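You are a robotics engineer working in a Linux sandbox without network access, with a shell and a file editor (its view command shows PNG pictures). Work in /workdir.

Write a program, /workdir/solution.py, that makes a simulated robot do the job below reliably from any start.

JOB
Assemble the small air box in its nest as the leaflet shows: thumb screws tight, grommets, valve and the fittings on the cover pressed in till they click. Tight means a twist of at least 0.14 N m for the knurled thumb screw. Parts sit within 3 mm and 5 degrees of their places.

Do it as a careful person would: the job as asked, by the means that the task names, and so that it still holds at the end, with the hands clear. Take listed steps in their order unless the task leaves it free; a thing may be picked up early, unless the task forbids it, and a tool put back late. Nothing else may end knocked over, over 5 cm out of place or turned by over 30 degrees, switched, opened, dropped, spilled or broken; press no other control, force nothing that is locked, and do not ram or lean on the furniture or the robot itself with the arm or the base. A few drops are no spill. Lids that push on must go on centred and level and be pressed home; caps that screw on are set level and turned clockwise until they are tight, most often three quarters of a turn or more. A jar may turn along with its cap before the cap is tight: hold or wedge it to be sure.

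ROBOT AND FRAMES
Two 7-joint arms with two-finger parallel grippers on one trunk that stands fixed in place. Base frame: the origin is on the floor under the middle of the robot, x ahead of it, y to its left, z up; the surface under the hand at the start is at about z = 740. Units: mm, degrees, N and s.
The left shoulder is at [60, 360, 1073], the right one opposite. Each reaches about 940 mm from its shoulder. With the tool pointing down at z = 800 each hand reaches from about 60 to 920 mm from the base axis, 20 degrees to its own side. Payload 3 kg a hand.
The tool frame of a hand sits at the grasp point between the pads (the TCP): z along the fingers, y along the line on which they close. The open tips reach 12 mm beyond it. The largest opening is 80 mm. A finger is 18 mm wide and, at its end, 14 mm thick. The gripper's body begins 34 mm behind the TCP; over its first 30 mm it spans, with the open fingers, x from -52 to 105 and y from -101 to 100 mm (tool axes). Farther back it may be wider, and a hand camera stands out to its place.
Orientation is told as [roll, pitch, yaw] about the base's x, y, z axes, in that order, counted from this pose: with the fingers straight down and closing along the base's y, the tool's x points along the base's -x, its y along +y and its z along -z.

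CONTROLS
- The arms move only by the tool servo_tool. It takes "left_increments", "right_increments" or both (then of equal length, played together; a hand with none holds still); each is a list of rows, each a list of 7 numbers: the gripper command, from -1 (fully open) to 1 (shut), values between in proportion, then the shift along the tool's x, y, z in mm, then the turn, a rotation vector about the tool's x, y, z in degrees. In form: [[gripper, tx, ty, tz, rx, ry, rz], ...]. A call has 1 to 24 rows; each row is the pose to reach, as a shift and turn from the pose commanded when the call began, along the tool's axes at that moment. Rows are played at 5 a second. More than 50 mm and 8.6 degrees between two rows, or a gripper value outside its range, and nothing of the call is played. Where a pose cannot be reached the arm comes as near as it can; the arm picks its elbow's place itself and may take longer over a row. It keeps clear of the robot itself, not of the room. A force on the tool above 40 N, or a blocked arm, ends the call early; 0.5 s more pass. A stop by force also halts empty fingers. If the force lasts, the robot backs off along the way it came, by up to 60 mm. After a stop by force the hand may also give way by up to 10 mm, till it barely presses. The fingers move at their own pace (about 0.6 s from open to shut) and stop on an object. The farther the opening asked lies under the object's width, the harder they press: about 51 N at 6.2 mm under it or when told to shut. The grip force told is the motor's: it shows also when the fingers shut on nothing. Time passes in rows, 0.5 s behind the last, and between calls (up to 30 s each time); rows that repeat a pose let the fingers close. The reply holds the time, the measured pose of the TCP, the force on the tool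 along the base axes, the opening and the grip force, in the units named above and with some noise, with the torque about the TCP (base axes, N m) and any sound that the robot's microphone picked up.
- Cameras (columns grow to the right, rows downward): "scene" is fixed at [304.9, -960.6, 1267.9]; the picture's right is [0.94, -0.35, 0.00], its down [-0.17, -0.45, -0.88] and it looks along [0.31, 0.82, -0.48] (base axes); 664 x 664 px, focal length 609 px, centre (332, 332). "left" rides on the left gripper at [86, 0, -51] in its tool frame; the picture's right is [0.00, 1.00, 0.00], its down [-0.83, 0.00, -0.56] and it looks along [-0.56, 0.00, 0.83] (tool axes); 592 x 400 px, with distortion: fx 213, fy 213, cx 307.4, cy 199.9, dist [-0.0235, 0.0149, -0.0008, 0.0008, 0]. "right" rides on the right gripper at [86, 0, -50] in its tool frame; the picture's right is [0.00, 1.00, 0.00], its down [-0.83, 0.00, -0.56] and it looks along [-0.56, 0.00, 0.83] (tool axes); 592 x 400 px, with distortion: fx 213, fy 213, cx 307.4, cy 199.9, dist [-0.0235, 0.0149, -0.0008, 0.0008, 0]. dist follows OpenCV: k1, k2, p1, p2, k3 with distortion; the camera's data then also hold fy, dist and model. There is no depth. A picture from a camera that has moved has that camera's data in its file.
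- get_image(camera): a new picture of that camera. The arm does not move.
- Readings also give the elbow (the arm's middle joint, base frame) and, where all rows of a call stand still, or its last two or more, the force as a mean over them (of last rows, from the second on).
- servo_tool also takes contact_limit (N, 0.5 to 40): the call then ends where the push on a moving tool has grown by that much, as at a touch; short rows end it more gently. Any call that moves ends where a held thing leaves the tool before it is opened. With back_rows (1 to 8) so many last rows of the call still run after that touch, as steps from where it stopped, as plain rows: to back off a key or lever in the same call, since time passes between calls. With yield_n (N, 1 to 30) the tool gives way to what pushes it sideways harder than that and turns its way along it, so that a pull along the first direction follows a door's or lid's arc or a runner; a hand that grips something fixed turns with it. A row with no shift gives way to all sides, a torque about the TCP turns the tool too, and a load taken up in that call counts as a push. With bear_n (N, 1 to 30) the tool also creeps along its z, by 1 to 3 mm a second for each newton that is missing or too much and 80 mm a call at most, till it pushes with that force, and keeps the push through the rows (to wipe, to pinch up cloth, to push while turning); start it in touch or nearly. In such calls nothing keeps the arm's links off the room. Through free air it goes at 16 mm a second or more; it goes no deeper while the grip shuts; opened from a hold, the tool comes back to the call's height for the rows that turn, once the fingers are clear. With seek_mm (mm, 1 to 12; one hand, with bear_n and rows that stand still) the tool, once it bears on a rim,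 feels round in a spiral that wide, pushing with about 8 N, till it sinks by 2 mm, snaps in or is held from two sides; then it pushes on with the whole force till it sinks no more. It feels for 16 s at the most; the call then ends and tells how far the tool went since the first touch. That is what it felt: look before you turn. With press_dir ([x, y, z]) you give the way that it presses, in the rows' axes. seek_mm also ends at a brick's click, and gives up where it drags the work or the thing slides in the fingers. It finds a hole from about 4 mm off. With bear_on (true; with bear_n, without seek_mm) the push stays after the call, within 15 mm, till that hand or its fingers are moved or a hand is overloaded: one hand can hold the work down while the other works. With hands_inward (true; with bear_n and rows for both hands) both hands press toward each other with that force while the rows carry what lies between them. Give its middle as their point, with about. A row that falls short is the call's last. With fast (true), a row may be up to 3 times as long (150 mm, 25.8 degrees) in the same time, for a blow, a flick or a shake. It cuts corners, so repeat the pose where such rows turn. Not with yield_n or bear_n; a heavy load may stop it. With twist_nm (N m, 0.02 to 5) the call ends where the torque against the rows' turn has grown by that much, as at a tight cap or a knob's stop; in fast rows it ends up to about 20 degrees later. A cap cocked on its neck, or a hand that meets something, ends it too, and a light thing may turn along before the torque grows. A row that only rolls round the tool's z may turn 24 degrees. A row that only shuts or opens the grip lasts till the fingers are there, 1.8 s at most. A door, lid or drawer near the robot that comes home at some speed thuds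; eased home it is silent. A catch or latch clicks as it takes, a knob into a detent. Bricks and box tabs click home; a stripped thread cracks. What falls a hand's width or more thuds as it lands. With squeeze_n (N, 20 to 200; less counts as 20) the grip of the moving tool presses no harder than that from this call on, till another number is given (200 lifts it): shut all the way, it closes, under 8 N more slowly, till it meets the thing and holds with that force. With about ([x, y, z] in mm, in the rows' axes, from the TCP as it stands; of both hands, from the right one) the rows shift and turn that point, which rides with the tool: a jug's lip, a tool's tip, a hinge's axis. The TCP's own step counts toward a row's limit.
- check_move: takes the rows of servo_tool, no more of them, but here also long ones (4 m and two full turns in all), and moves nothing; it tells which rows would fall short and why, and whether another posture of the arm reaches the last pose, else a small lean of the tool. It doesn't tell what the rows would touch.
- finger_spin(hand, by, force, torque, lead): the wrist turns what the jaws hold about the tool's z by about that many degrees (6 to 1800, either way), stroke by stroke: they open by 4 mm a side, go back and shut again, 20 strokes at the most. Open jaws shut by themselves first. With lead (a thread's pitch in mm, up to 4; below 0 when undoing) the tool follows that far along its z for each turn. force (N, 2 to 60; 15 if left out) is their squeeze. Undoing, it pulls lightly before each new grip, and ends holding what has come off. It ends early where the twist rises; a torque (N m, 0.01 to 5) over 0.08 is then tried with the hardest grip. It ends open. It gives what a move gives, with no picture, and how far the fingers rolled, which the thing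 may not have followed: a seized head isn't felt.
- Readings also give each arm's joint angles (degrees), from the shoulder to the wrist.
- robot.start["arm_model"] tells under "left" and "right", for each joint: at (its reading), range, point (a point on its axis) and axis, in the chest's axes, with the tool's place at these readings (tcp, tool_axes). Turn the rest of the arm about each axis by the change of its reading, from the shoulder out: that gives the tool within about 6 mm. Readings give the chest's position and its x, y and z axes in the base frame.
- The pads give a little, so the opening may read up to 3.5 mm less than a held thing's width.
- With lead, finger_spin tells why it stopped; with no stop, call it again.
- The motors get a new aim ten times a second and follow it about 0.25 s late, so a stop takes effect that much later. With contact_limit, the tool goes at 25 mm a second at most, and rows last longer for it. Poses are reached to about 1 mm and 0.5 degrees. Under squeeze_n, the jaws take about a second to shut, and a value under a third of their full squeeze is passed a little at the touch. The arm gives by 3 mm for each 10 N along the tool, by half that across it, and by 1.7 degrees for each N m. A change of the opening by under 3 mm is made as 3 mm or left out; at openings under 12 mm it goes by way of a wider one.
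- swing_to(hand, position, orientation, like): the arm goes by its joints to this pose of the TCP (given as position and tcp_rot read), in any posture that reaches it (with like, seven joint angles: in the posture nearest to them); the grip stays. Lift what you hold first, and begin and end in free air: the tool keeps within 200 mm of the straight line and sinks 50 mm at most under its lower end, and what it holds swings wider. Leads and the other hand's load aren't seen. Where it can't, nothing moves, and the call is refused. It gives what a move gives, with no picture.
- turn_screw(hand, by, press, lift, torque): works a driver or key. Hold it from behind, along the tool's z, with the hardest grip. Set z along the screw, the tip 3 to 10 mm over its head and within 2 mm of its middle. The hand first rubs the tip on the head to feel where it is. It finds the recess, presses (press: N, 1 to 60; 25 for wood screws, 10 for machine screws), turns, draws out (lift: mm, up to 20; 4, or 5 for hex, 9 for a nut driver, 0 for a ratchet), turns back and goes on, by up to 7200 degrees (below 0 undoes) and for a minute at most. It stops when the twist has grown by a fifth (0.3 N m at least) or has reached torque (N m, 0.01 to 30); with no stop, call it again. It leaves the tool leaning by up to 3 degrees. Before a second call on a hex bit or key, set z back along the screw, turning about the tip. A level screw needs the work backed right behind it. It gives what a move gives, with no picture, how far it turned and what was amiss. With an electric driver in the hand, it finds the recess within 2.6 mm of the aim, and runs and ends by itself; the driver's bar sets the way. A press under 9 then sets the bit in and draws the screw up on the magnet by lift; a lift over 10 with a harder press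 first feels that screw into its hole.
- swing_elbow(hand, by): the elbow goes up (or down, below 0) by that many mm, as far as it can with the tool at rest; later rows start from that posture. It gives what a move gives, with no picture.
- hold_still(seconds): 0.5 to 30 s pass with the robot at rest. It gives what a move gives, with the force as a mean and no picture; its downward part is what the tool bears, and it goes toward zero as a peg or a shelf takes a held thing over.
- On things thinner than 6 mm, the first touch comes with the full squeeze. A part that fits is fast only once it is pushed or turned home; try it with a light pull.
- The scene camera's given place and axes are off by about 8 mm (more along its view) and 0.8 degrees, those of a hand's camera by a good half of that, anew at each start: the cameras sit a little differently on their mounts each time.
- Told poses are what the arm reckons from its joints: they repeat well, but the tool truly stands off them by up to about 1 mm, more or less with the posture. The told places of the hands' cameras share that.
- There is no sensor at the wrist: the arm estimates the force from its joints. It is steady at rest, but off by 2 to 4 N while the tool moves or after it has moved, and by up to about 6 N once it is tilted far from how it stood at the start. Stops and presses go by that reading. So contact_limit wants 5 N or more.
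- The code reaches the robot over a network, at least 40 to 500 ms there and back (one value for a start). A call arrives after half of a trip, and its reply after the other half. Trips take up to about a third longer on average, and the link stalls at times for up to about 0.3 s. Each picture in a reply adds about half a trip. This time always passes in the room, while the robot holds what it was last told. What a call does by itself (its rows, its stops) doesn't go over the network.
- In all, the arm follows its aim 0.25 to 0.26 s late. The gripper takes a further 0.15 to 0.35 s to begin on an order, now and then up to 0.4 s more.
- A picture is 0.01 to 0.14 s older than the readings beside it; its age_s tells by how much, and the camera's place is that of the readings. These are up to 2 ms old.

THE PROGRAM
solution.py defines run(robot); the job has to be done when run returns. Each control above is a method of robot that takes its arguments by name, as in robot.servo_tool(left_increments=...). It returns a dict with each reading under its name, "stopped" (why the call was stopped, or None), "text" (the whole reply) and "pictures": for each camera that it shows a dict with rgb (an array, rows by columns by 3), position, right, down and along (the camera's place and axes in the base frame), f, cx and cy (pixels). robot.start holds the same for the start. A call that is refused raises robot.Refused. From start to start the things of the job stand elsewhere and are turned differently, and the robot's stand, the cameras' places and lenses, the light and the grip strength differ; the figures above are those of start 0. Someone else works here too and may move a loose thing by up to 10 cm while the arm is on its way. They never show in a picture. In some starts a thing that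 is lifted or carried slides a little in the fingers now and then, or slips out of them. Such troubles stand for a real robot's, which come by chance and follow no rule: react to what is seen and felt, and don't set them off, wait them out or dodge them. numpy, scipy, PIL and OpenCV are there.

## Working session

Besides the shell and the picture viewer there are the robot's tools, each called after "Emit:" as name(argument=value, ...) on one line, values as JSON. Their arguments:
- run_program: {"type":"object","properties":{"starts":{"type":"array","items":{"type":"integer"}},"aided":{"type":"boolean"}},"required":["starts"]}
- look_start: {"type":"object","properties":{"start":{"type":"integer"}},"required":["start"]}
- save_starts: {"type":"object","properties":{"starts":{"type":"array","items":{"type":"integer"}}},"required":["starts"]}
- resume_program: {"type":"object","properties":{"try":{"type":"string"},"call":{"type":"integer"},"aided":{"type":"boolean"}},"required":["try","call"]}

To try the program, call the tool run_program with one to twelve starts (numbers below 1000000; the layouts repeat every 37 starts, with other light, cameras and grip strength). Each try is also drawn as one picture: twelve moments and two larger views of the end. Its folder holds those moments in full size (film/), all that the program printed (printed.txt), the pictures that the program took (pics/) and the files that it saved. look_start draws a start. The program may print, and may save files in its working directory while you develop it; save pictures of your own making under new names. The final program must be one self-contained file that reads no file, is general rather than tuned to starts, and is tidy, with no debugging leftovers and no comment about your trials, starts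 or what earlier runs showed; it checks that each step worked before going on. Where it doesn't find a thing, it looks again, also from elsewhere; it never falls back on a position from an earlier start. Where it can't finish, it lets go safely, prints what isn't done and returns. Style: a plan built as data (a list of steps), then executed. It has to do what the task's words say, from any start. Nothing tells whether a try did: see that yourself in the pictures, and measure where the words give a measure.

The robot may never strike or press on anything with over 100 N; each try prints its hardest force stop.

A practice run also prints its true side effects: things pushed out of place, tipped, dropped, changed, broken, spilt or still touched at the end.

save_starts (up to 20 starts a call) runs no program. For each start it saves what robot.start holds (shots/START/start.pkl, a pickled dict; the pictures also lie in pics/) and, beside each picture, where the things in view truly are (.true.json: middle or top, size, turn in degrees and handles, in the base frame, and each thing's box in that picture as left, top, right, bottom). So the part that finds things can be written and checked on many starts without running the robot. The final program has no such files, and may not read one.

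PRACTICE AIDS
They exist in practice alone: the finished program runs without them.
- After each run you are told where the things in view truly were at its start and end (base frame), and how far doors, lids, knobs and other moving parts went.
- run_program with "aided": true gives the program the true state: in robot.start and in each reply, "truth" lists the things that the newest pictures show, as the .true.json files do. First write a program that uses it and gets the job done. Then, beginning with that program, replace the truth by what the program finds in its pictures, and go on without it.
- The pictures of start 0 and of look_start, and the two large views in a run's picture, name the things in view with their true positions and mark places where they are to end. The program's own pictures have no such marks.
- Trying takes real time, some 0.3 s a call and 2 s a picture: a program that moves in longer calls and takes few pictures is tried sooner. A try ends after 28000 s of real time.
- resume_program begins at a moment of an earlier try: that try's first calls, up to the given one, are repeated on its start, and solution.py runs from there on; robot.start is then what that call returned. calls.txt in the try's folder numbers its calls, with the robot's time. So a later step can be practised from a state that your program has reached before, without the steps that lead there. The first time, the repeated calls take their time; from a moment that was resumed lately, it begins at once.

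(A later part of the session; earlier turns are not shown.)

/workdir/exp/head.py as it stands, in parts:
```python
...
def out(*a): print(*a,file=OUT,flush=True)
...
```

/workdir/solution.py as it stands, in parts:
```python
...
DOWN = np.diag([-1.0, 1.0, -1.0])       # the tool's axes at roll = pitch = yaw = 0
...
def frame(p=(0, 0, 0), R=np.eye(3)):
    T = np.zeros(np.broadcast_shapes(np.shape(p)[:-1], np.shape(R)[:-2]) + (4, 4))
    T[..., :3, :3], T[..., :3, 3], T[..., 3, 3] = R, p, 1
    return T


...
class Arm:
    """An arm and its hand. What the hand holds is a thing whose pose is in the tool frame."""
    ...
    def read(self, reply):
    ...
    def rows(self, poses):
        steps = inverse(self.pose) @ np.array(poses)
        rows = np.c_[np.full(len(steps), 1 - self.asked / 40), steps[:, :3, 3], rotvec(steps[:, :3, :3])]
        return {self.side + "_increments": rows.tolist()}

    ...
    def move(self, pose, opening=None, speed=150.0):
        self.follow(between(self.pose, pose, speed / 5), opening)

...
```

```bash
cd /workdir && cut -c1-300 runs/040_start105/out.txt
```

```text
first [0 1 0] sc 687,-121,824t0 co 611,-51,832t0 ho 610,-51,775t0
0 grip [0 0 0 lift [8 -1 1  | off [-0.2  0.1  3.4] [0 -1 0] sc 687,-120,827t1 co 610,-51,832t0 ho 610,-50,775t0 | drop [4 -1 0] sc 687,-121,824t0 co 610,-51,832t0 ho 610,-50,775t0  
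1 grip [64 -1 65 lift [0 -1 0  | off [-0.7  0.7  3.9] [0 -1 0] sc 687,-119,828t1 co 611,-49,832t0 ho 610,-50,775t0 | drop [0 -1 0] sc 687,-119,824t0 co 611,-49,832t0 ho 610,-50,775t0  
2 grip [0 -1 0 lift [0 -1 0  | off [0.7 0.3 3.5] [0 -1 0] sc 688,-119,827t0 co 611,-49,832t0 ho 610,-50,775t0 | drop [0 -1 0] sc 688,-119,824t0 co 611,-49,832t0 ho 610,-50,775t0  
3 grip [0 -1 0 lift [0 -1 0  | off [1.4 0.  3.4] [0 -1 0] sc 689,-119,827t0 co 611,-49,832t0 ho 610,-50,775t0 | drop [-1 -1 48] sc 688,-121,824t2 co 611,-52,832t0 ho 610,-51,775t0 pop 
4 grip [-1 -1 0 lift [-1 -1 0  | off [-0.1 -2.2  3.3] [-1 -1 0] sc 688,-123,827t1 co 611,-52,832t0 ho 610,-51,775t0 | drop [-1 -1 36] sc 687,-120,824t0 co 609,-49,832t0 ho 610,-50,775t0  
5 grip [-1 -1 0 lift [-1 -1 0  | off [ 0.3 -1.   4.2] [-1 -1 0] sc 687,-120,828t1 co 610,-49,832t0 ho 610,-50,775t0 | drop [-1 -1 0] sc 688,-120,824t0 co 610,-49,832t0 ho 610,-50,775t0  
6 grip [-1 -1 0 lift [-1 -1 0  | off [ 0.  -0.5  3.4] [-1 -1 0] sc 688,-120,827t0 co 610,-49,832t0 ho 610,-50,775t0 | drop [-1 -1 0] sc 688,-120,824t0 co 610,-50,832t0 ho 610,-50,775t0  
7 grip [-1 -1 0 lift [-1 -1 0  | off [-0.9 -1.1  3.8] [-1 -1 0] sc 687,-121,828t0 co 611,-50,832t0 ho 610,-50,775t0 | drop [-1 -1 0] sc 687,-120,824t0 co 611,-50,832t0 ho 610,-50,775t0  
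8 grip [-1 -1 0 lift [-1 -1 0  | off [-1.3 -0.3  3.4] [-1 -1 0] sc 686,-120,827t0 co 610,-50,832t0 ho 610,-50,775t0 | drop [-1 -1 0] sc 687,-120,824t0 co 610,-50,832t0 ho 610,-50,775t0  
9 grip [-1 -1 0 lift [-1 -1 0  | off [ 1.3 -0.3  4.3] [-1 -1 0] sc 688,-120,828t0 co 612,-51,832t0 ho 610,-50,775t0 | drop [-1 -1 2] sc 686,-120,824t0 co 611,-49,832t0 ho 610,-50,775t0  
10 grip [-1 -1 1 lift [-1 -1 0  | off [0.8 0.7 3.7] [-1 -1 0] sc 689,-119,828t1 co 611,-49,832t0 ho 610,-50,775t0 | drop [-1 -1 1] sc 687,-120,824t0 co 611,-49,832t0 ho 610,-50,775t0  
11 grip [-1 -1 0 lift [-1 -1 0  | off [ 0.  -0.7  3.9] [-1 -1 0] sc 687,-120,828t0 co 611,-49,832t0 ho 610,-50,775t0 | drop [-1 -1 0] sc 687,-120,824t0 co 611,-49,832t0 ho 610,-50,775t0  
12 grip [-1 -1 0 lift [-1 -1 0  | off [ 0.4 -0.9  4.4] [-1 -1 0] sc 687,-121,828t0 co 611,-49,832t0 ho 610,-50,775t0 | drop [-1 -1 0] sc 687,-120,824t0 co 611,-49,832t0 ho 610,-50,775t0  
13 grip [-1 -1 1 lift [-1 -1 0  | off [ 1.  -0.3  4. ] [-1 -1 0] sc 689,-120,828t1 co 612,-50,832t0 ho 610,-50,775t0 | drop [-1 -1 1] sc 686,-120,824t0 co 610,-49,832t0 ho 610,-50,775t0  
14 grip [-1 -1 0 lift [-1 -1 0  | off [ 0.  -2.5  3.1] [-1 -1 0] sc 687,-122,827t2 co 611,-50,832t0 ho 610,-50,775t0 | drop [-1 -1 52] sc 687,-119,824t0 co 610,-48,832t0 ho 610,-50,775t0  
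15 grip [-1 -1 0 lift [-1 -1 0  | off [ 0.5 -0.3  3.4] [-1 -1 0] sc 688,-119,827t0 co 610,-49,832t0 ho 610,-50,775t0 | drop [-1 -1 0] sc 687,-119,824t0 co 610,-49,832t0 ho 610,-50,775t0  
16 grip [-1 -1 0 lift [-1 -1 0  | off [ 1.2 -0.5  3.3] [-1 -1 0] sc 689,-120,827t1 co 611,-49,832t0 ho 610,-50,775t0 | drop [-1 -1 0] sc 686,-120,824t0 co 610,-49,832t0 ho 609,-50,775t0  
17 grip [-1 -1 0 lift [-1 -1 0  | off [-1.  -0.3  3.5] [-1 -1 0] sc 686,-120,827t1 co 610,-49,832t0 ho 610,-50,775t0 | drop [-1 -1 0] sc 686,-120,824t0 co 610,-49,832t0 ho 610,-50,775t0  
18 grip [-1 -1 0 lift [-1 -1 0  | off [-1.1  1.8  3.6] [-1 -1 0] sc 686,-117,828t1 co 610,-48,832t0 ho 610,-50,775t0 | drop [-1 -1 0] sc 687,-120,824t0 co 611,-50,832t0 ho 610,-50,775t0  
19 grip [-1 -1 0 lift [-1 -1 0  | off [-1.5  0.4  2.6] [-1 -1 0] sc 686,-119,827t1 co 609,-49,832t0 ho 610,-50,775t0 | drop [-1 -1 5] sc 691,-122,824t10 co 611,-50,832t0 ho 610,-50,775t0  
20 grip [-1 -1 0 lift [-1 -1 0  | off [-0.5  0.   3.1] [-1 -1 0] sc 689,-122,827t9 co 610,-51,832t0 ho 610,-50,775t0 | drop [-1 -1 0] sc 687,-120,824t0 co 610,-51,832t0 ho 610,-50,775t0  
21 grip [-1 -1 0 lift [-1 -1 1  | off [-0.4  0.6  3.7] [-1 -1 0] sc 687,-119,828t0 co 610,-50,832t0 ho 610,-50,775t0 | drop [-1 -1 0] sc 687,-120,824t0 co 610,-51,832t0 ho 610,-50,775t0  
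22 grip [-1 -1 1 lift [-1 -1 0  | off [-0.9 -0.8  2.8] [-1 -1 0] sc 687,-121,827t1 co 609,-51,832t0 ho 610,-50,775t0 | drop [-1 -1 1] sc 687,-120,824t0 co 610,-50,832t0 ho 610,-50,775t0  
23 grip [-1 -1 0 lift [-1 -1 0  | off [-0.8 -1.1  2.9] [-1 -1 0] sc 687,-121,827t1 co 609,-51,832t0 ho 610,-50,775t0 | drop [-1 -1 0] sc 687,-120,824t0 co 609,-51,832t0 ho 610,-50,775t0  
24 grip [-1 -1 0 lift [-1 -1 0  | off [-1.6 -1.5  3.4] [-1 -1 0] sc 686,-121,827t0 co 609,-51,832t0 ho 610,-50,775t0 | drop [-1 -1 1] sc 687,-120,824t0 co 610,-51,832t0 ho 610,-50,775t0  
25 grip [-1 -1 0 lift [-1 -1 0  | off [-0.3  0.   3.5] [-1 -1 0] sc 687,-120,827t0 co 610,-50,832t0 ho 610,-50,775t0 | drop [-1 -1 0] sc 687,-120,824t0 co 610,-50,832t0 ho 610,-50,775t0  
26 grip [-1 -1 0 lift [-1 -1 0  | off [0.1 0.  3.3] [-1 -1 0] sc 688,-120,827t1 co 610,-50,832t0 ho 610,-50,775t0 | drop [-1 -1 0] sc 688,-120,824t0 co 610,-50,832t0 ho 610,-50,775t0  
27 grip [-1 -1 0 lift [-1 -1 0  | off [ 1.1 -0.4  3.8] [-1 -1 0] sc 688,-120,828t0 co 610,-50,832t0 ho 610,-50,775t0 | drop [-1 -1 0] sc 687,-120,824t0 co 610,-50,832t0 ho 610,-50,775t0  
28 grip [-1 -1 0 lift [-1 -1 0  | off [-1.1 -0.9  3.9] [-1 -1 0] sc 687,-121,828t0 co 611,-51,832t0 ho 610,-50,775t0 | drop [-1 -1 11] sc 688,-120,824t0 co 610,-51,832t0 ho 610,-50,775t0  
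29 grip [-1 -1 0 lift [-1 -1 0  | off [-1.4 -0.8  4.3] [-1 -1 0] sc 686,-121,828t0 co 610,-51,832t0 ho 610,-50,775t0 | drop [-1 -1 0] sc 687,-121,824t0 co 610,-51,832t0 ho 610,-51,775t0  
```

```bash
cd /workdir && sed -n 325,482p runs/032_start74/log.txt | grep -v "swing\|load\|measured" | cut -c1-170
```

```text
[803 1469s] STEP 19 fit_part screw try 1 cpu 72
[810 1484s]   way R w21/35 d7y-45-d7y-45 t0 (0.1/0.1)
[818 1498s]     feel -0.4 z786.3 xy[-0.5 -0.2] 
[819 1500s]     grip True w20.6/21.3 gf38.9
[821 1501s]   insert
[824 1506s]     sighted cover [ 1.  -0.5  0.3] 0.0 s0.50 n1
[828 1510s]     sighted cover [ 0.7 -0.3  0.7] 0.1 s0.54 n1
[832 1515s]     sighted cover [ 1.6 -0.7  0.1] -0.1 s0.49 n1
[839 1527s]     feel -0.0 z848.3 xy[-0.6  0.5] 
[841 1530s]   released at [70.4 77.7 65.9] tilt 0.1
[842 1531s] STEP 20 run_down screw try 1 cpu 74
[844 1532s]     sighted cover [ 0.7 -0.6 -0.1] 0.2 s0.48 n1
[846 1537s]     feel 0.2 z846.3 xy[0.2 0.2] 
[847 1539s]     grip True w20.8/21.3 gf39.0
[849 1601s]     spin 970.0 z843.8
[850 1663s]     spin 900.0 z841.5
[851 1663s]      stopped: the twist at the wrist rose to the torque asked for
[851 1688s]     spin 112.0 z841.7
[853 1690s] STEP 21 fit_part screw try 1 cpu 75
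[863 1709s]   way L w21/35 u37y16-d37y-90 t0 (0.5/0.9)
[872 1728s]     feel -0.4 z756.1 xy[-0.1  0.2] 
[873 1730s]     grip True w20.5/21.3 gf39.1
[875 1731s]   insert
[878 1739s]     sighted cover [1.  0.3 0.4] -0.1 s0.50 n1
[882 1744s]     sighted cover [ 1.1 -0.1 -0.2] -0.1 s0.52 n1
[889 1755s]     feel 7.5 z855.4 xy[-0.3 -0. ] touch
[894 1762s]     feel 7.5 z855.4 xy[ 0.4 -0.1] touch
[899 1769s]     feel -0.8 z847.1 xy[ 0.5 -0.1] 
[901 1772s]   released at [-69.  -75.8  65.4] tilt 0.4
[902 1773s] STEP 22 run_down screw try 1 cpu 77
[905 1777s]     sighted cover [ 1.3 -0.5 -0.1] 0.0 s0.49 n1
[909 1785s]     feel -0.5 z846.3 xy[-0.1  0.3] 
[910 1786s]     grip True w20.7/21.3 gf38.9
[912 1851s]     spin 1040.0 z844.0
[913 1911s]     spin 900.0 z842.7
[914 1911s]      stopped: the twist at the wrist rose to the torque asked for
[914 1933s]     spin 32.0 z842.8
[916 1935s] STEP 23 fit_part screw try 1 cpu 77
[940 1981s]   way R w21/35 u45y178-d30y75 t0 (1.2/1.4)
[948 1997s]     feel 0.1 z757.5 xy[-0.4 -0.2] 
[949 1998s]     grip True w20.8/21.3 gf38.9
[951 2000s]   insert
[956 2010s]     sighted cover [ 0.4 -0.2 -0.4] 0.4 s0.40 n1
[960 2014s]     sighted cover [ 0.3 -0.1 -0.3] 0.4 s0.41 n1
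[967 2026s]     feel 0.2 z850.7 xy[ 0.3 -0. ] 
[969 2029s]   released at [ 70.4 -76.5  66.1] tilt 0.2
[970 2030s] STEP 24 run_down screw try 1 cpu 79
[973 2034s]     sighted cover [ 0.7 -0.5 -0.5] 0.1 s0.42 n1
[977 2041s]     feel -0.1 z846.0 xy[-0.3  0.1] 
[978 2042s]     grip True w20.8/21.3 gf39.4
[980 2108s]     spin 1100.0 z844.1
[981 2170s]     spin 900.0 z842.2
[982 2170s]      stopped: the twist at the wrist rose to the torque asked for
[982 2191s]     spin 2.0 z842.1
[984 2193s] STEP 25 fit_part screw try 1 cpu 80
[1001 2225s]   way R* w45/58 d17y179-u6y-152 t90 (2.5/4.9)
[1009 2253s]     feel -0.1 z761.0 xy[0.2 0.1] 
[1010 2254s]     grip True w43.0/44.6 gf39.2
[1012 2256s]   set_down
[1015 2265s]     feel 1.8 z760.1 xy[-0.  -0.1] 
[1017 2268s]   released at [-310.2  -87.3   11.4] tilt 89.9
[1024 2281s]   way L w21/35 u45y-70-d45y-75 t0 (0.8/1.4)
[1033 2302s]     feel 0.3 z756.6 xy[-0.7  0.3] 
[1034 2304s]     grip True w20.6/21.3 gf39.3
[1036 2306s]   insert
[1039 2313s]     sighted cover [ 1.8 -0.6 -0.6] 0.2 s0.60 n1
[1043 2317s]     sighted cover [ 1.3 -0.8 -0.6] 0.1 s0.62 n1
[1047 2325s]     feel 0.2 z845.1 xy[-0.2 -0.1] 
[1049 2328s]   released at [-69.2  77.8  65.7] tilt 0.4
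[1050 2329s] STEP 26 run_down screw try 1 cpu 94
[1055 2338s]     sighted cover [ 1.7 -0.6  0.1] -0.0 s0.60 n1
[1059 2345s]     feel 0.3 z846.9 xy[-0.2  0.2] 
[1060 2347s]     grip True w20.8/21.3 gf39.5
[1062 2409s]     spin 960.0 z845.1
[1063 2470s]     spin 900.0 z843.2
[1064 2470s]      stopped: the twist at the wrist rose to the torque asked for
[1064 2495s]     spin 135.0 z842.8
[1066 2497s] STEP 27 tighten screw try 1 cpu 94
[1071 2508s]     sighted cover [ 0.2 -0.4  0.2] -0.2 s0.40 n1
[1075 2516s]     feel -0.2 z840.8 xy[ 0.1 -0.4] 
[1076 2517s]     jaws 0 tz-0.08
[1077 2520s]     turn 14 tz0.29 gf39.3
[1078 2522s]     turn 17 tz-0.24 gf39.2
[1079 2524s]     jaws 32 tz0.04
[1081 2526s] STEP 28 tighten screw try 1 cpu 95
[1085 2535s]     sighted cover [ 0.  -1.3 -0.2] -0.0 s0.49 n1
[1089 2542s]     feel 0.0 z841.2 xy[0.1 0.1] 
[1090 2544s]     jaws 0 tz-0.16
[1091 2547s]     turn -341 tz-0.03 gf39.3
[1092 2549s]     turn 18 tz-0.19 gf39.5
[1093 2550s]     jaws 32 tz0.02
[1095 2554s] STEP 29 tighten screw try 1 cpu 95
[1100 2563s]     sighted cover [ 1.  -0.6 -0. ] 0.1 s0.47 n1
[1102 2568s]     feel -0.0 z841.1 xy[0.5 0. ] 
[1103 2569s]     jaws 0 tz-0.07
[1104 2571s]     turn 6 tz0.07 gf38.7
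[1105 2573s]     turn 17 tz-0.35 gf38.6
[1106 2574s]     jaws 32 tz-0.04
[1108 2577s] STEP 30 tighten screw try 1 cpu 95
[1114 2588s]     sighted cover [ 1.8 -0.7  0.1] -0.3 s0.53 n1
[1117 2594s]     feel -0.4 z840.8 xy[0.4 0.7] 
[1118 2594s]      heard pop
[1118 2595s]     jaws 0 tz-0.09
[1119 2595s]      heard pop
[1119 2597s]     turn -357 tz-0.06 gf39.4
[1120 2599s]     turn 17 tz-0.29 gf38.7
[1121 2600s]     jaws 32 tz-0.00
[1122 2602s] STEP 2 press grommet try 2 cpu 95
[1122 2602s] STEP 4 press grommet try 2 cpu 95
[1122 2602s] STEP 6 press grommet try 2 cpu 95
[1122 2602s] STEP 8 press bush try 2 cpu 95
```

```bash
cd /workdir && sed -n 289,440p runs/032_start110/log.txt | grep -v "swing\|measured\|look over\|stock" | cut -c1-170
```

```text
[718 1172s] STEP 19 fit_part screw try 1 cpu 68
[730 1196s]   way L w21/35 d0y-45-u0y-75 t0 (0.1/0.1)
[737 1210s]     feel 0.2 z787.2 xy[0.5 0.3] 
[738 1211s]     grip True w20.6/21.3 gf31.9
[740 1212s]     load [-0.3 -0.3  0.4] [ 0.5  1.  -0. ] s0.59 w20.6 gf32.4
[740 1212s]   insert
[743 1218s]     load [-0.   0.   0.2] [ 0.1  0.9 -0. ] s0.55 w20.6 gf31.9
[743 1218s]     sighted cover [0.5 0.5 0.5] -0.2 s0.54 n1
[750 1228s]     feel -0.1 z849.0 xy[-0.6  0.4] 
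[752 1231s]   released at [68.8 77.4 66. ] tilt 0.2
[753 1232s] STEP 20 run_down screw try 1 cpu 71
[757 1236s]     sighted cover [0.3 0.3 0.4] -0.3 s0.57 n1
[761 1242s]     feel 0.1 z846.7 xy[ 0.1 -0.2] 
[762 1243s]     grip True w20.4/21.3 gf32.3
[764 1307s]     spin 990.0 z844.9
[765 1367s]     spin 910.0 z843.0
[766 1367s]      stopped: the twist at the wrist rose to the torque asked for
[766 1390s]     spin 87.0 z843.4
[768 1392s] STEP 21 fit_part screw try 1 cpu 71
[781 1414s]   way R w21/35 d22y40-u52y105 t0 (0.4/1.3)
[786 1424s]     feel -0.3 z769.6 xy[-0.1  0.1] 
[787 1426s]     grip True w20.6/21.3 gf32.1
[789 1427s]     load [-0.1  0.7 -0.1] [ 0.5 -0.4  0.2] s0.51 w20.6 gf32.4
[789 1427s]   insert
[792 1434s]     load [-1.8 -0.3 -4.3] [  0.  -13.5  -0.2] s0.63 w20.6 gf32.0
[792 1434s]     sighted cover [-0.6 -0.9  0.8] -0.6 s0.60 n1
[796 1438s]     load [-0.  -0.3  0.2] [ 0.3  0.2 -0.5] s0.54 w20.6 gf32.0
[796 1438s]     sighted cover [-0.5 -0.9  0.8] -0.5 s0.58 n1
[801 1445s]     feel 0.2 z846.3 xy[-0.1 -0.9] 
[802 1445s]      heard thud
[803 1448s]   released at [-68.9 -76.7  66.7] tilt 0.2
[804 1449s] STEP 22 run_down screw try 1 cpu 73
[807 1454s]     sighted cover [-0.6 -0.7 -0. ] -0.3 s0.44 n1
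[811 1460s]     feel -0.2 z846.0 xy[ 0.1 -0.4] 
[812 1462s]     grip False w0.0/21.3 gf25.8
[813 1463s] !! run_down: a screw does not stand in its hole
[814 1464s] STEP 21 fit_part screw try 2 cpu 73
[822 1480s]   REFUTED screw[482.8  70.3 824.2] t0 s0.54
[835 1506s]   REFUTED screw[ 751.  -167.7  760.4] t75 s0.55
[863 1555s]   way L w21/35 u0y7-d75y-90 t0 (0.1/1.8)
[868 1567s]     feel -0.1 z759.6 xy[-0.4  0. ] 
[869 1569s]     grip True w20.4/21.3 gf31.8
[871 1570s]     load [-0.1  0.  -0.3] [ 0.1 -0.3 -0.5] s0.44 w20.4 gf32.3
[871 1570s]   insert
[874 1578s]     load [-0.5  0.  -0. ] [ 0.1  1.6 -0.2] s0.51 w20.4 gf31.9
[874 1578s]     sighted cover [-1.   1.4 -0.4] -0.5 s0.51 n1
[878 1581s]     load [ 0.2 -0.   0.3] [ 0.1 -0.4 -0.2] s0.47 w20.4 gf31.9
[878 1581s]     sighted cover [-1.2  1.2 -0.6] -0.7 s0.54 n1
[885 1591s]     feel 6.9 z851.2 xy[ 0.7 -0.3] touch
[889 1596s]     feel 0.2 z844.5 xy[ 0.6 -1.1] touch
[891 1599s]   released at [-72.2 -76.5  65.3] tilt 0.1
[891 1599s] STEP 22 run_down screw try 2 cpu 77
[896 1607s]     sighted cover [ 0.2 -0.2  0.3] -0.5 s0.64 n1
[900 1613s]     feel 0.1 z846.6 xy[0.5 0.1] 
[901 1614s]     grip True w20.4/21.3 gf31.8
[903 1675s]     spin 950.0 z845.1
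[904 1735s]     spin 900.0 z843.7
[905 1735s]      stopped: the twist at the wrist rose to the torque asked for
[905 1759s]     spin 111.0 z843.3
[907 1760s] STEP 23 fit_part screw try 1 cpu 77
[950 1830s]   way R* w45/56 d34r6y73-d34y133 t90 (2.0/4.8)
[957 1853s]     feel 0.5 z761.1 xy[-0.3  0.1] 
[958 1855s]     grip True w42.8/44.9 gf31.8
[960 1857s]     load [ 0.1  0.1 -0.4] [-0.2 -0.4 -0.2] s0.47 w42.8 gf31.4
[960 1857s]   set_down
[964 1868s]     feel 1.4 z761.2 xy[0.3 0.1] touch
[966 1870s]   released at [ 108.  -251.3   10.9] tilt 89.7
[977 1889s]   way R w21/35 u37y56-d53y75 t0 (0.6/1.4)
[984 1902s]     feel -0.9 z755.7 xy[-1.3 -0.1] 
[985 1903s]     grip True w20.4/21.3 gf32.2
[987 1904s]     load [-0.6  0.2 -0.1] [ 0.1 -1.8 -0.1] s0.58 w20.4 gf32.3
[987 1904s]   insert
[990 1912s]     load [ 0.2  0.  -0.7] [ 0.3 -2.2 -0.4] s0.53 w20.4 gf32.0
[990 1912s]     sighted cover [-0.7  0.5 -0.1] -0.3 s0.49 n1
[994 1916s]     load [0.2 0.1 0.1] [ 0.  -0.2 -0.1] s0.50 w20.4 gf32.3
[994 1916s]     sighted cover [-0.2  0.6 -0.2] -0.4 s0.48 n1
[996 1920s]     feel 0.1 z847.6 xy[0.4 0.4] 
[998 1921s]      heard pop
[998 1922s]   released at [ 68.4 -76.9  65.5] tilt 0.2
[998 1922s] STEP 2 press grommet try 2 cpu 96
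[998 1922s] STEP 4 press grommet try 2 cpu 96
[998 1922s] STEP 6 press grommet try 2 cpu 96
[998 1922s] STEP 8 press bush try 2 cpu 96
[1001 1930s]     feel 3.9 z795.4 xy[-0.2  0.2] touch
[1002 1933s]     bear(25, 8) d[ 0.6  0.6 -0.1] z795.3 F[ -7.8 -11.7  26.9]
[1003 1934s] STEP 10 press bush try 2 cpu 96
[1006 1942s]     feel 5.0 z796.5 xy[-0.4  0.2] touch
[1007 1942s]      heard snap
[1007 1943s]     bear(25, 8) d[-0.1 -0.1 -1.2] z795.3 F[ 0.5 -5.7  1.7]
[1008 1944s] STEP 12 press bush try 2 cpu 96
[1011 1951s]     feel 4.0 z795.5 xy[-0.   0.1] touch
[1012 1953s]     bear(25, 8) d[ 0.7  0.4 -0.1] z795.4 F[-5.7 -8.3 24.8]
[1013 1954s] STEP 15 press valve try 2 cpu 96
[1014 1955s] STEP 24 run_down screw try 1 cpu 96
[1017 1959s]     sighted cover [-1.  -1.1  0.6] -0.0 s0.42 n1
[1021 1965s]     feel -0.4 z846.3 xy[-0.4  0. ] 
[1022 1966s]     grip True w20.4/21.3 gf32.2
[1024 1967s]      heard pop
[1024 1967s]      stopped: it has come off its thread and is still held
[1024 2027s]     spin 900.0 z845.3
[1025 2090s]     spin 1080.0 z844.2
[1026 2090s]      stopped: the twist at the wrist rose to the torque asked for
```

```bash
cd /workdir && cat src/[1-8]*.py exp/head.py > solution.py; cat >> solution.py <<'EOF'
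def run(robot):
    np.set_printoptions(precision=1)
    R=Arm(robot,'right'); R.move(frame((640,-120,900),DOWN)); 
    def go(rows,tag,**k):
        R.read(robot.servo_tool(right_increments=[[-1,*r,0,0,0] for r in rows],**k)); C[:]+=DOWN@np.array(rows[-1],float)
        return f"{R.told[0,3]-C[0]:.1f},{R.told[1,3]-C[1]:.1f},{R.told[2,3]-C[2]:.1f}"
    C=R.told[:3,3].copy()
    out('still1',*[go([(0,0,0)],'') for _ in range(6)])
    out('still4',*[go([(0,0,0)]*4,'') for _ in range(4)])
    out('z1',*[go([(0,0,1)]*2,'') for _ in range(10)])
    out('z-1',*[go([(0,0,-1)]*2,'') for _ in range(10)])
    out('z.3',*[go([(0,0,.3)]*2,'') for _ in range(10)])
    out('z8',*[go([(0,0,s*z) for z in (2,4,6,8,8)],'') for s in (1,-1)*6])
    out('z8 cl',*[go([(0,0,s*z) for z in (2,4,6,8,8)],'',contact_limit=6) for s in (1,-1)*6])
    out('z8 long',*[go([(0,0,s*z) for z in (2,4,6,8,8,8,8,8,8)],'') for s in (1,-1)*6])
    out('z8 nohold',*[go([(0,0,s*z) for z in (2,4,6,8)],'') for s in (1,-1)*6])
    out('x.5',*[go([(.5,0,0)]*2,'') for _ in range(8)])
    out('y.5',*[go([(0,.5,0)]*2,'') for _ in range(8)])
    out('x.2',*[go([(-.2,0,0)]*2,'') for _ in range(8)])
    out('z30',*[go([(0,0,s*z) for z in (15,30,30)],'') for s in (1,-1)*5])
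    for s in (1,-1,1,-1): out('z8+still',go([(0,0,s*z) for z in (2,4,6,8,8)],''),*[go([(0,0,0)],'') for _ in range(3)])
    for s in (1,-1,1,-1): out('z8+out&back',go([(0,0,s*z) for z in (2,4,6,8,8)],''),*[go([(0,0,1),(0,0,0),(0,0,0)],'') for _ in range(3)])
EOF
```

```text
(no output)
```

Emit:
run_program(starts=[0])

```text
start 0: the program ran to its end; ended at 213 s after 155 calls; force stops 0; side effects: none; picture: runs/041_start0/film.png
truly, at the start (base frame, mm): water baffle middle [625.0, -568.0, 751.0], turned -74.0 degrees; support grid middle [715.0, 354.0, 744.0], turned -97.0 degrees; small filter element middle [417.0, 272.0, 758.0], turned -96.0 degrees; small air box cover middle [539.0, -384.0, 769.0], turned 116.0 degrees; brass bush middle [491.0, -80.0, 752.0], turned 118.0 degrees; brass bush middle [933.0, -365.0, 752.0], turned 106.0 degrees; brass bush middle [645.0, -215.0, 752.0], turned 102.0 degrees; flow straightener middle [809.0, -306.0, 766.0], turned -20.0 degrees; mounting grommet middle [715.0, 353.0, 758.0], turned -49.0 degrees; mounting grommet middle [523.0, 140.0, 749.0], turned 106.0 degrees; mounting grommet middle [818.0, -208.0, 759.0], turned 173.0 degrees; knurled thumb screw middle [592.0, 156.0, 748.0], turned -2.0 degrees; knurled thumb screw middle [537.0, 214.0, 748.0], turned 150.0 degrees; knurled thumb screw middle [715.0, -87.0, 751.0], turned 80.0 degrees; knurled thumb screw middle [798.0, -122.0, 765.0], turned -90.0 degrees; drain valve middle [625.0, 108.0, 749.0], turned -91.0 degrees
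truly, at the end (base frame, mm): water baffle middle [625.0, -568.0, 751.0], turned -74.0 degrees; support grid middle [715.0, 354.0, 744.0], turned -97.0 degrees; small filter element middle [417.0, 272.0, 758.0], turned -96.0 degrees; small air box cover middle [539.0, -384.0, 769.0], turned 116.0 degrees; brass bush middle [491.0, -80.0, 752.0], turned 118.0 degrees; brass bush middle [933.0, -365.0, 752.0], turned 106.0 degrees; brass bush middle [645.0, -215.0, 752.0], turned 102.0 degrees; flow straightener middle [809.0, -306.0, 766.0], turned -20.0 degrees; mounting grommet middle [715.0, 353.0, 758.0], turned -49.0 degrees; mounting grommet middle [523.0, 140.0, 749.0], turned 106.0 degrees; mounting grommet middle [818.0, -208.0, 759.0], turned 173.0 degrees; knurled thumb screw middle [592.0, 156.0, 748.0], turned -2.0 degrees; knurled thumb screw middle [537.0, 214.0, 748.0], turned 150.0 degrees; knurled thumb screw middle [715.0, -87.0, 751.0], turned 80.0 degrees; knurled thumb screw middle [798.0, -122.0, 765.0], turned -90.0 degrees; drain valve middle [625.0, 108.0, 749.0], turned -91.0 degrees
```

```bash
cd /workdir && cut -c1-300 runs/041_start0/out.txt
```

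```text
still1 0.1,0.0,0.3 0.1,0.0,0.3 0.1,0.0,0.3 0.1,0.0,0.3 0.1,0.0,0.3 0.1,0.0,0.3
still4 0.1,0.0,0.3 0.1,0.0,0.3 0.1,0.0,0.3 0.1,0.0,0.3
z1 0.3,-0.2,0.2 0.4,-0.2,0.3 0.4,0.0,0.0 0.4,-0.3,0.1 0.3,0.1,0.2 0.3,0.0,0.1 0.3,-0.2,0.3 0.2,-0.3,0.1 0.4,-0.1,0.2 0.4,-0.3,0.0
z-1 0.3,-0.1,0.0 0.3,-0.3,0.2 0.2,-0.3,0.2 0.5,-0.4,0.2 0.5,-0.3,0.0 0.4,-0.2,0.3 0.4,-0.3,0.2 0.3,-0.4,0.4 0.4,-0.2,0.2 0.5,-0.3,0.2
z.3 0.5,-0.3,0.5 -0.1,0.5,0.2 0.0,0.4,0.7 0.1,0.3,-0.2 0.1,0.3,0.2 0.1,0.3,0.5 0.2,0.2,-0.1 0.3,0.2,0.2 0.3,0.2,0.5 0.2,0.4,-0.4
z8 0.1,0.2,-0.1 0.1,0.3,-0.0 0.1,0.1,-0.2 0.0,0.2,0.1 0.0,0.1,-0.2 0.0,-0.1,0.3 0.2,0.8,0.1 0.1,0.6,0.4 -0.2,0.6,0.2 0.2,0.4,0.1 0.2,0.3,-0.0 0.2,0.4,0.5
z8 cl 0.0,0.3,-0.2 0.4,0.1,0.4 0.2,-0.1,0.3 0.2,0.1,0.3 0.2,-0.1,0.1 0.3,0.0,-0.1 0.5,-0.1,0.2 0.4,-0.4,-0.4 0.5,0.3,0.1 0.5,0.0,0.3 0.1,0.1,0.1 0.2,0.0,0.1
z8 long 0.0,-0.1,0.1 0.0,-0.1,-0.0 0.1,0.3,0.1 0.0,0.1,0.2 -0.1,0.2,0.5 0.0,0.2,-0.0 0.1,0.0,0.2 0.1,0.0,-0.1 -0.1,0.2,0.2 0.0,0.2,0.1 -0.1,0.2,0.2 0.0,0.3,0.1
z8 nohold 0.0,0.2,-0.3 0.1,0.0,0.3 -0.2,0.1,-0.0 0.1,0.0,-0.1 -0.2,0.4,-0.2 0.0,-0.1,-0.0 -0.1,0.2,0.1 -0.2,0.0,0.3 -0.4,0.0,-0.1 -0.1,-0.1,0.3 -0.1,0.2,-0.1 0.1,0.1,0.4
x.5 0.5,0.1,0.1 0.1,0.4,0.3 0.6,0.3,0.2 -0.1,0.7,0.3 0.5,0.7,0.3 0.3,0.3,-0.0 0.7,0.3,-0.1 0.2,0.8,0.1
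y.5 0.2,0.3,0.1 0.2,-0.3,0.1 0.8,0.1,0.1 -0.3,0.0,-0.1 0.0,0.6,-0.1 0.0,0.0,-0.1 0.3,0.5,-0.1 0.3,-0.1,-0.1
x.2 0.1,0.0,-0.1 -0.1,-0.1,-0.1 -0.3,-0.1,-0.1 -0.5,-0.1,-0.1 0.1,0.5,0.3 -0.1,0.4,0.3 -0.3,0.4,0.2 -0.5,0.4,0.2
z30 -0.4,0.7,-0.0 -0.3,0.2,-0.3 -0.2,0.5,0.1 -0.2,0.4,0.4 -0.0,0.5,0.3 -0.4,0.5,0.6 -0.0,0.7,-0.3 0.2,0.7,0.3 0.2,0.3,0.1 -0.3,0.4,0.3
z8+still -0.0,0.8,0.3 -0.0,0.8,0.5 -0.0,0.8,0.4 -0.0,0.8,0.4
z8+still 0.1,0.7,-0.1 0.1,0.7,-0.2 0.1,0.7,-0.2 0.1,0.7,-0.2
z8+still -0.1,0.8,0.5 -0.0,0.8,0.7 -0.0,0.7,0.6 -0.0,0.7,0.6
z8+still 0.2,0.6,-0.1 0.2,0.6,-0.3 0.2,0.6,-0.2 0.2,0.6,-0.2
z8+out&back -0.1,0.7,-0.1 -0.0,0.8,-0.3 -0.0,0.7,-0.3 -0.0,0.7,-0.3
z8+out&back -0.2,0.6,-0.1 -0.3,0.6,-0.3 -0.3,0.6,-0.3 -0.3,0.6,-0.3
z8+out&back 0.2,0.6,-0.0 0.3,0.5,-0.0 0.2,0.5,-0.0 0.3,0.6,-0.1
z8+out&back 0.2,0.4,-0.1 0.2,0.4,-0.3 0.2,0.4,-0.3 0.2,0.4,-0.3
```

```bash
cd /workdir && for s in 79 81 83 90; do echo "== $s"; grep -v swing runs/032_start$s/log.txt | grep -n "stopped:.*left the tool" -B5 -A7 | cut -c1-170 | head -60; done
```

```text
== 79
22-[146 247s]   way L w22/36 d0y-60-u0y-90 t0 (0.2/0.2)
23-[154 263s]     feel -0.3 z761.3 xy[-0.   0.3] 
24-[155 265s]     grip True w16.0/21.6 gf6.6
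25-[157 266s]     load [-0.1  1.   0.2] [0.2 1.6 0. ] s0.43 w16.0 gf6.8
26-[157 266s]   insert
27:[161 271s]      stopped: stopped in row 10 (left hand): the held thing left the tool; the commanded pose is now the measured one
28:[161 273s] !! fit_part: the left arm stopped: stopped in row 10 (left hand): the held thing left the tool; the commanded pose is now the measured one
29-[164 276s] STEP 3 fit_part grommet try 2 cpu 30
30-[176 298s]   measured grommet[ 804.8 -157.2  750.7] t10 s0.58 local [158.2 194.6  10.7] moved 2.3 10 (was s0.55)
31-[176 298s]   way R* w22/37 u41y120-u32r7y-74 t0 (5.5/5.9)
32-[184 324s]     feel 1.8 z771.9 xy[0.8 0.1] 
33:[185 324s]      stopped: stopped in row 1 (right hand): the held thing left the tool; the commanded pose is now the measured one
34-[185 326s]     grip True w16.0/21.6 gf4.8
35-[187 327s]     load [ 0.1 -1.   0.6] [-0.3  2.8 -0.2] s0.40 w16.0 gf4.8
36-[187 327s]   set_down
37-[191 338s]     feel 2.3 z769.6 xy[-0.2  0.4] touch
38-[193 341s]   released at [  49.2 -240.3    0.3] tilt 0.3
39-[202 356s]   measured grommet[368.4 -47.8 749. ] t0 s0.57 local [  47.9 -241.5    9. ] moved 1.8 0 (was s0.40)
40-[202 356s]   way L w22/36 d0y45-u0y-90 t0 (0.1/0.1)
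--
156-[722 1248s]   measured grommet[572.  121.8 756.7] t20 s0.41 local [-121.3  -37.5   16.7] moved 10.5 20 (was s0.48)
157-[722 1248s]   way L w22/36 d22r20y-53-d15y-90 t0 (3.3/3.3)
158-[727 1261s]     feel -0.2 z771.5 xy[-0.1 -0.4] 
159-[728 1261s]      stopped: stopped in row 1 (left hand): the force on the tool passed its limit at 40 N (the readings are from after the stop); the commanded pose is n
160-[728 1262s]     grip True w17.9/21.6 gf19.1
161:[729 1262s]      stopped: stopped in row 2 (left hand): the held thing left the tool; the commanded pose is now the measured one
162:[729 1263s] !! fit_part: the left arm stopped: stopped in row 2 (left hand): the held thing left the tool; the commanded pose is now the measured one
163-[732 1267s] STEP 1 fit_part grommet try 3 cpu 147
164-[732 1267s]   look over [424. 724. -26. 274.]
165-[749 1291s]   measured screw[677.8 173.2 747.9] t75 s0.48 local [-172.5   68.4    7.9] moved 0.2 1 (was s0.51)
166-[749 1291s]   stock(8 views): | missing ['grommet']
167-[749 1291s]   look over [ 500.  800. -149.  151.]
168-[771 1329s]   stock(8 views): grommet[ 586.7 -106.2  761.1] t105 s0.32 | missing []
169-[780 1347s]   measured grommet[ 583.5 -113.3  760.2] t38 s0.22 local [113.9 -26.5  20.2] moved 7.9 126 (was s0.32)
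--
342-[1457 2510s]   way L w22/36 u53y30-d37y-105 t0 (3.1/5.0)
343-[1463 2523s]     feel -0.4 z757.4 xy[ 0.5 -0.3] 
344-[1464 2524s]     grip True w15.2/21.6 gf5.9
345-[1466 2526s]     load [0.  1.9 0.9] [ 0.5  2.  -0.4] s0.51 w15.2 gf5.6
346-[1466 2526s]   insert
347:[1468 2528s]      stopped: stopped in row 24 (left hand): the held thing left the tool; the commanded pose is now the measured one
348:[1468 2534s] !! fit_part: the left arm stopped: stopped in row 24 (left hand): the held thing left the tool; the commanded pose is now the measured one
349-[1470 2535s]     load [0.  0.3 0.7] [ 0.1  0.4 -0.1] s0.48 w15.2 gf6.0
350-[1470 2535s]   set_down
351-[1473 2546s]     feel 1.1 z758.2 xy[-0.1 -0.6] touch
352-[1475 2549s]   released at [  41.  -240.2   10. ] tilt 90.2
353-[1476 2550s] STEP 1 fit_part grommet try 5 cpu 256
354-[1485 2570s]   measured grommet[367.4 -50.4 750.8] t90 s0.56 local [  50.5 -242.5   10.8] moved 2.4 0 (was s0.48)
355-[1485 2570s]   way L w22/36 d38y90-u52y105 t0 (2.9/4.1)
--
403-[1652 2816s] !! fit_part: the hand met something on its way to the grommet
404-[1653 2817s] STEP 1 fit_part grommet try 7 cpu 272
405-[1665 2836s]   measured grommet[376.4 -47.1 750.7] t90 s0.53 local [  47.2 -233.5   10.7] moved 0.4 1 (was s0.54)
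406-[1665 2836s]   way L w22/36 d30y-180-u52y-150 t0 (0.4/2.3) > R w22/36 d0y135-d0y90 t0 (0.1/0.1)
407-[1673 2857s]     feel -0.0 z757.2 xy[ 0.5 -0.1] 
408:[1674 2857s]      stopped: stopped in row 1 (left hand): the held thing left the tool; the commanded pose is now the measured one
409-[1674 2859s]     grip True w15.2/21.6 gf5.8
410-[1676 2861s]     load [0.1 1.7 0.4] [ 0.3 -1.6  0.6] s0.53 w15.2 gf7.0
411-[1676 2861s]   set_down
412-[1680 2872s]     feel 3.3 z760.8 xy[-0.1 -0.2] touch
== 81
61-[252 422s]   released at [ 106.1 -188.    10.2] tilt 98.1
62-[263 442s]   measured grommet[ 374.  -156.2  749.5] t67 s0.58 local [ 106.4 -185.9    9.5] moved 7.0 31 (was s0.45)
63-[263 442s]   way R w22/36 d22y151-u45y-90 t0 (0.3/0.9)
64-[269 453s]     feel 0.0 z757.5 xy[0.8 0.2] 
65-[270 454s]     grip True w11.4/21.6 gf27.6
66:[271 454s]      stopped: stopped in row 1 (right hand): the held thing left the tool; the commanded pose is now the measured one
67:[271 455s] !! fit_part: the right arm stopped: stopped in row 1 (right hand): the held thing left the tool; the commanded pose is now the measured one
68-[273 456s]     load [-0.3 -0.2  0.6] [ 0.1 -3.3 -0.1] s0.56 w16.1 gf5.7
69-[273 456s]   set_down
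70-[277 468s]     feel 3.8 z763.4 xy[-0.   0.4] touch
71-[279 470s]   released at [-130.4 -220.1    1.9] tilt 0.2
72-[280 471s] STEP 5 fit_part grommet try 2 cpu 60
73-[292 489s]   measured grommet[338.1  81.1 749. ] t0 s0.60 local [-130.9 -221.8    9. ] moved 2.6 0 (was s0.56)
74-[292 489s]   way R w22/36 d0y45-d0y90 t0 (0.1/0.1)
--
138-[467 758s]   way R w12/26 d0y-21-u0y-0 t0 (0.1/0.1)
139-[475 771s]     feel 0.2 z763.5 xy[ 0.4 -0.4] 
140-[476 772s]     grip True w11.2/11.5 gf25.2
141-[478 774s]     load [-0.1  0.   0.2] [-0.2  1.   0.1] s0.54 w11.2 gf26.1
142-[478 774s]   insert
143:[481 776s]      stopped: stopped in row 4 (right hand): the held thing left the tool; the commanded pose is now the measured one
144:[481 778s] !! fit_part: the right arm stopped: stopped in row 4 (right hand): the held thing left the tool; the commanded pose is now the measured one
145-[484 780s] STEP 13 fit_part baffle try 2 cpu 71
146-[484 780s]   look over [ 486.  786. -503. -203.]
147-[504 804s]   measured bung[ 711.8 -383.7  762.8] t0 s0.65 local [333.9 152.   22.8] moved 0.6 0 (was s0.70)
148-[504 804s]   measured elbow[ 745.1 -295.7  760.2] t0 s0.60 local [245.8 185.2  20.2] moved 0.2 0 (was s0.59)
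149-[504 804s]   measured straightener[ 665.4 -303.8  760.6] t34 s0.71 local [254.  105.5  20.6] moved 0.4 1 (was s0.69)
150-[504 804s]   measured sensor[ 736.  -247.8  755.5] t0 s0.54 local [198.  176.1  15.5] moved 0.3 0 (was s0.59)
151-[504 804s]   stock(8 views): cap[ 788.8 -448.3  760.6] t15 s0.56 | missing ['baffle']
== 83
19-[141 212s]     bear(30, 8) d[ 0.2  0.2 -1.2] z787.6 F[-12.2   6.5  30. ]
20-[143 214s] STEP 3 fit_part grommet try 1 cpu 27
21-[153 234s]   measured grommet[730.9 214.4 749. ] t0 s0.63 local [-264.4  171.1    9. ] moved 0.6 0 (was s0.66)
22-[153 234s]   way L w22/36 d0y-45-u0y-90 t0 (0.1/0.1)
23-[162 250s]     feel 0.2 z759.7 xy[ 0.2 -0.1] 
24:[163 250s]      stopped: stopped in row 1 (left hand): the held thing left the tool; the commanded pose is now the measured one
25-[163 251s]     grip True w15.2/21.6 gf6.8
26-[165 253s]     load [-0.1  0.6  0.2] [0.2 1.4 0. ] s0.39 w15.2 gf7.5
27-[165 253s]   insert
28-[169 259s]     load [-0.2  0.4 -0.2] [-0.2  2.3  0. ] s0.30 w15.2 gf7.3
29-[169 259s]     sighted housing [ 0.1 -0.6  1.1] 0.3 s0.56 n1
30-[173 263s]     load [-0.1 -0.1 -0.1] [-0.2  1.   0. ] s0.30 w15.2 gf7.1
31-[173 263s]     sighted housing [ 0.3 -0.5  1.1] 0.2 s0.51 n1
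== 90
22-[142 224s] STEP 3 fit_part grommet try 1 cpu 29
23-[152 244s]   measured grommet[706.4 328.8 749. ] t0 s0.64 local [-228.7   97.     9. ] moved 0.0 0 (was s0.72)
24-[152 244s]   way L w22/36 u0y-150-u0y-90 t0 (0.1/0.1)
25-[161 262s]     feel 0.1 z759.7 xy[0.2 0.2] 
26-[162 264s]     grip True w15.6/21.6 gf7.0
27:[163 264s]      stopped: stopped in row 1 (left hand): the held thing left the tool; the commanded pose is now the measured one
28:[163 265s] !! fit_part: the left arm stopped: stopped in row 1 (left hand): the held thing left the tool; the commanded pose is now the measured one
29-[165 266s]     load [0.1 2.5 7.4] [ 0.8  1.7 -0. ] s0.45 w15.6 gf5.7
30-[165 266s]   set_down
31-[170 279s]     feel 2.6 z767.2 xy[-0.  -0.5] touch
32-[172 281s]   released at [  10.3 -240.1    0.6] tilt 0.1
33-[173 282s] STEP 3 fit_part grommet try 2 cpu 32
34-[180 295s]   measured grommet[780.2 397.6 748.2] t4 s0.65 local [-297.4  170.8    8.2] moved 0.9 4 (was s0.66)
35-[180 295s]   way L w22/36 d4y0-u0y-90 t0 (0.2/0.2)
--
65-[272 415s]     bear(30, 8) d[ 0.7 -0.3 -1.4] z787.4 F[-10.4   6.2  30.1]
66-[274 417s] STEP 5 fit_part grommet try 1 cpu 35
67-[284 440s]   measured grommet[368.1  92.3 749. ] t0 s0.53 local [   7.6 -241.6    9. ] moved 3.2 0 (was s0.45)
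68-[284 440s]   way R w22/36 u0y-165-d0y90 t0 (0.1/0.1)
69-[291 454s]     feel -0.1 z759.5 xy[-0.1  0.1] 
70:[292 454s]      stopped: stopped in row 1 (right hand): the held thing left the tool; the commanded pose is now the measured one
71-[292 456s]     grip True w14.0/21.6 gf9.9
72-[294 457s]     load [-0.1  0.4  0.2] [-0.   1.6  0. ] s0.41 w16.0 gf4.2
73-[294 457s]   insert
74-[299 466s]     load [-0.1 -0.4 -0.4] [-0.1 -1.1 -0. ] s0.50 w18.3 gf17.2
75-[299 466s]     sighted housing [ 0.2 -0.2 -0.7] -0.1 s0.50 n1
76-[303 470s]     load [-0.2 -0.2 -0.1] [-0.2 -0.3 -0. ] s0.52 w19.9 gf25.8
77-[303 470s]     sighted housing [ 0.2  0.1 -0.5] 0.0 s0.52 n1
```

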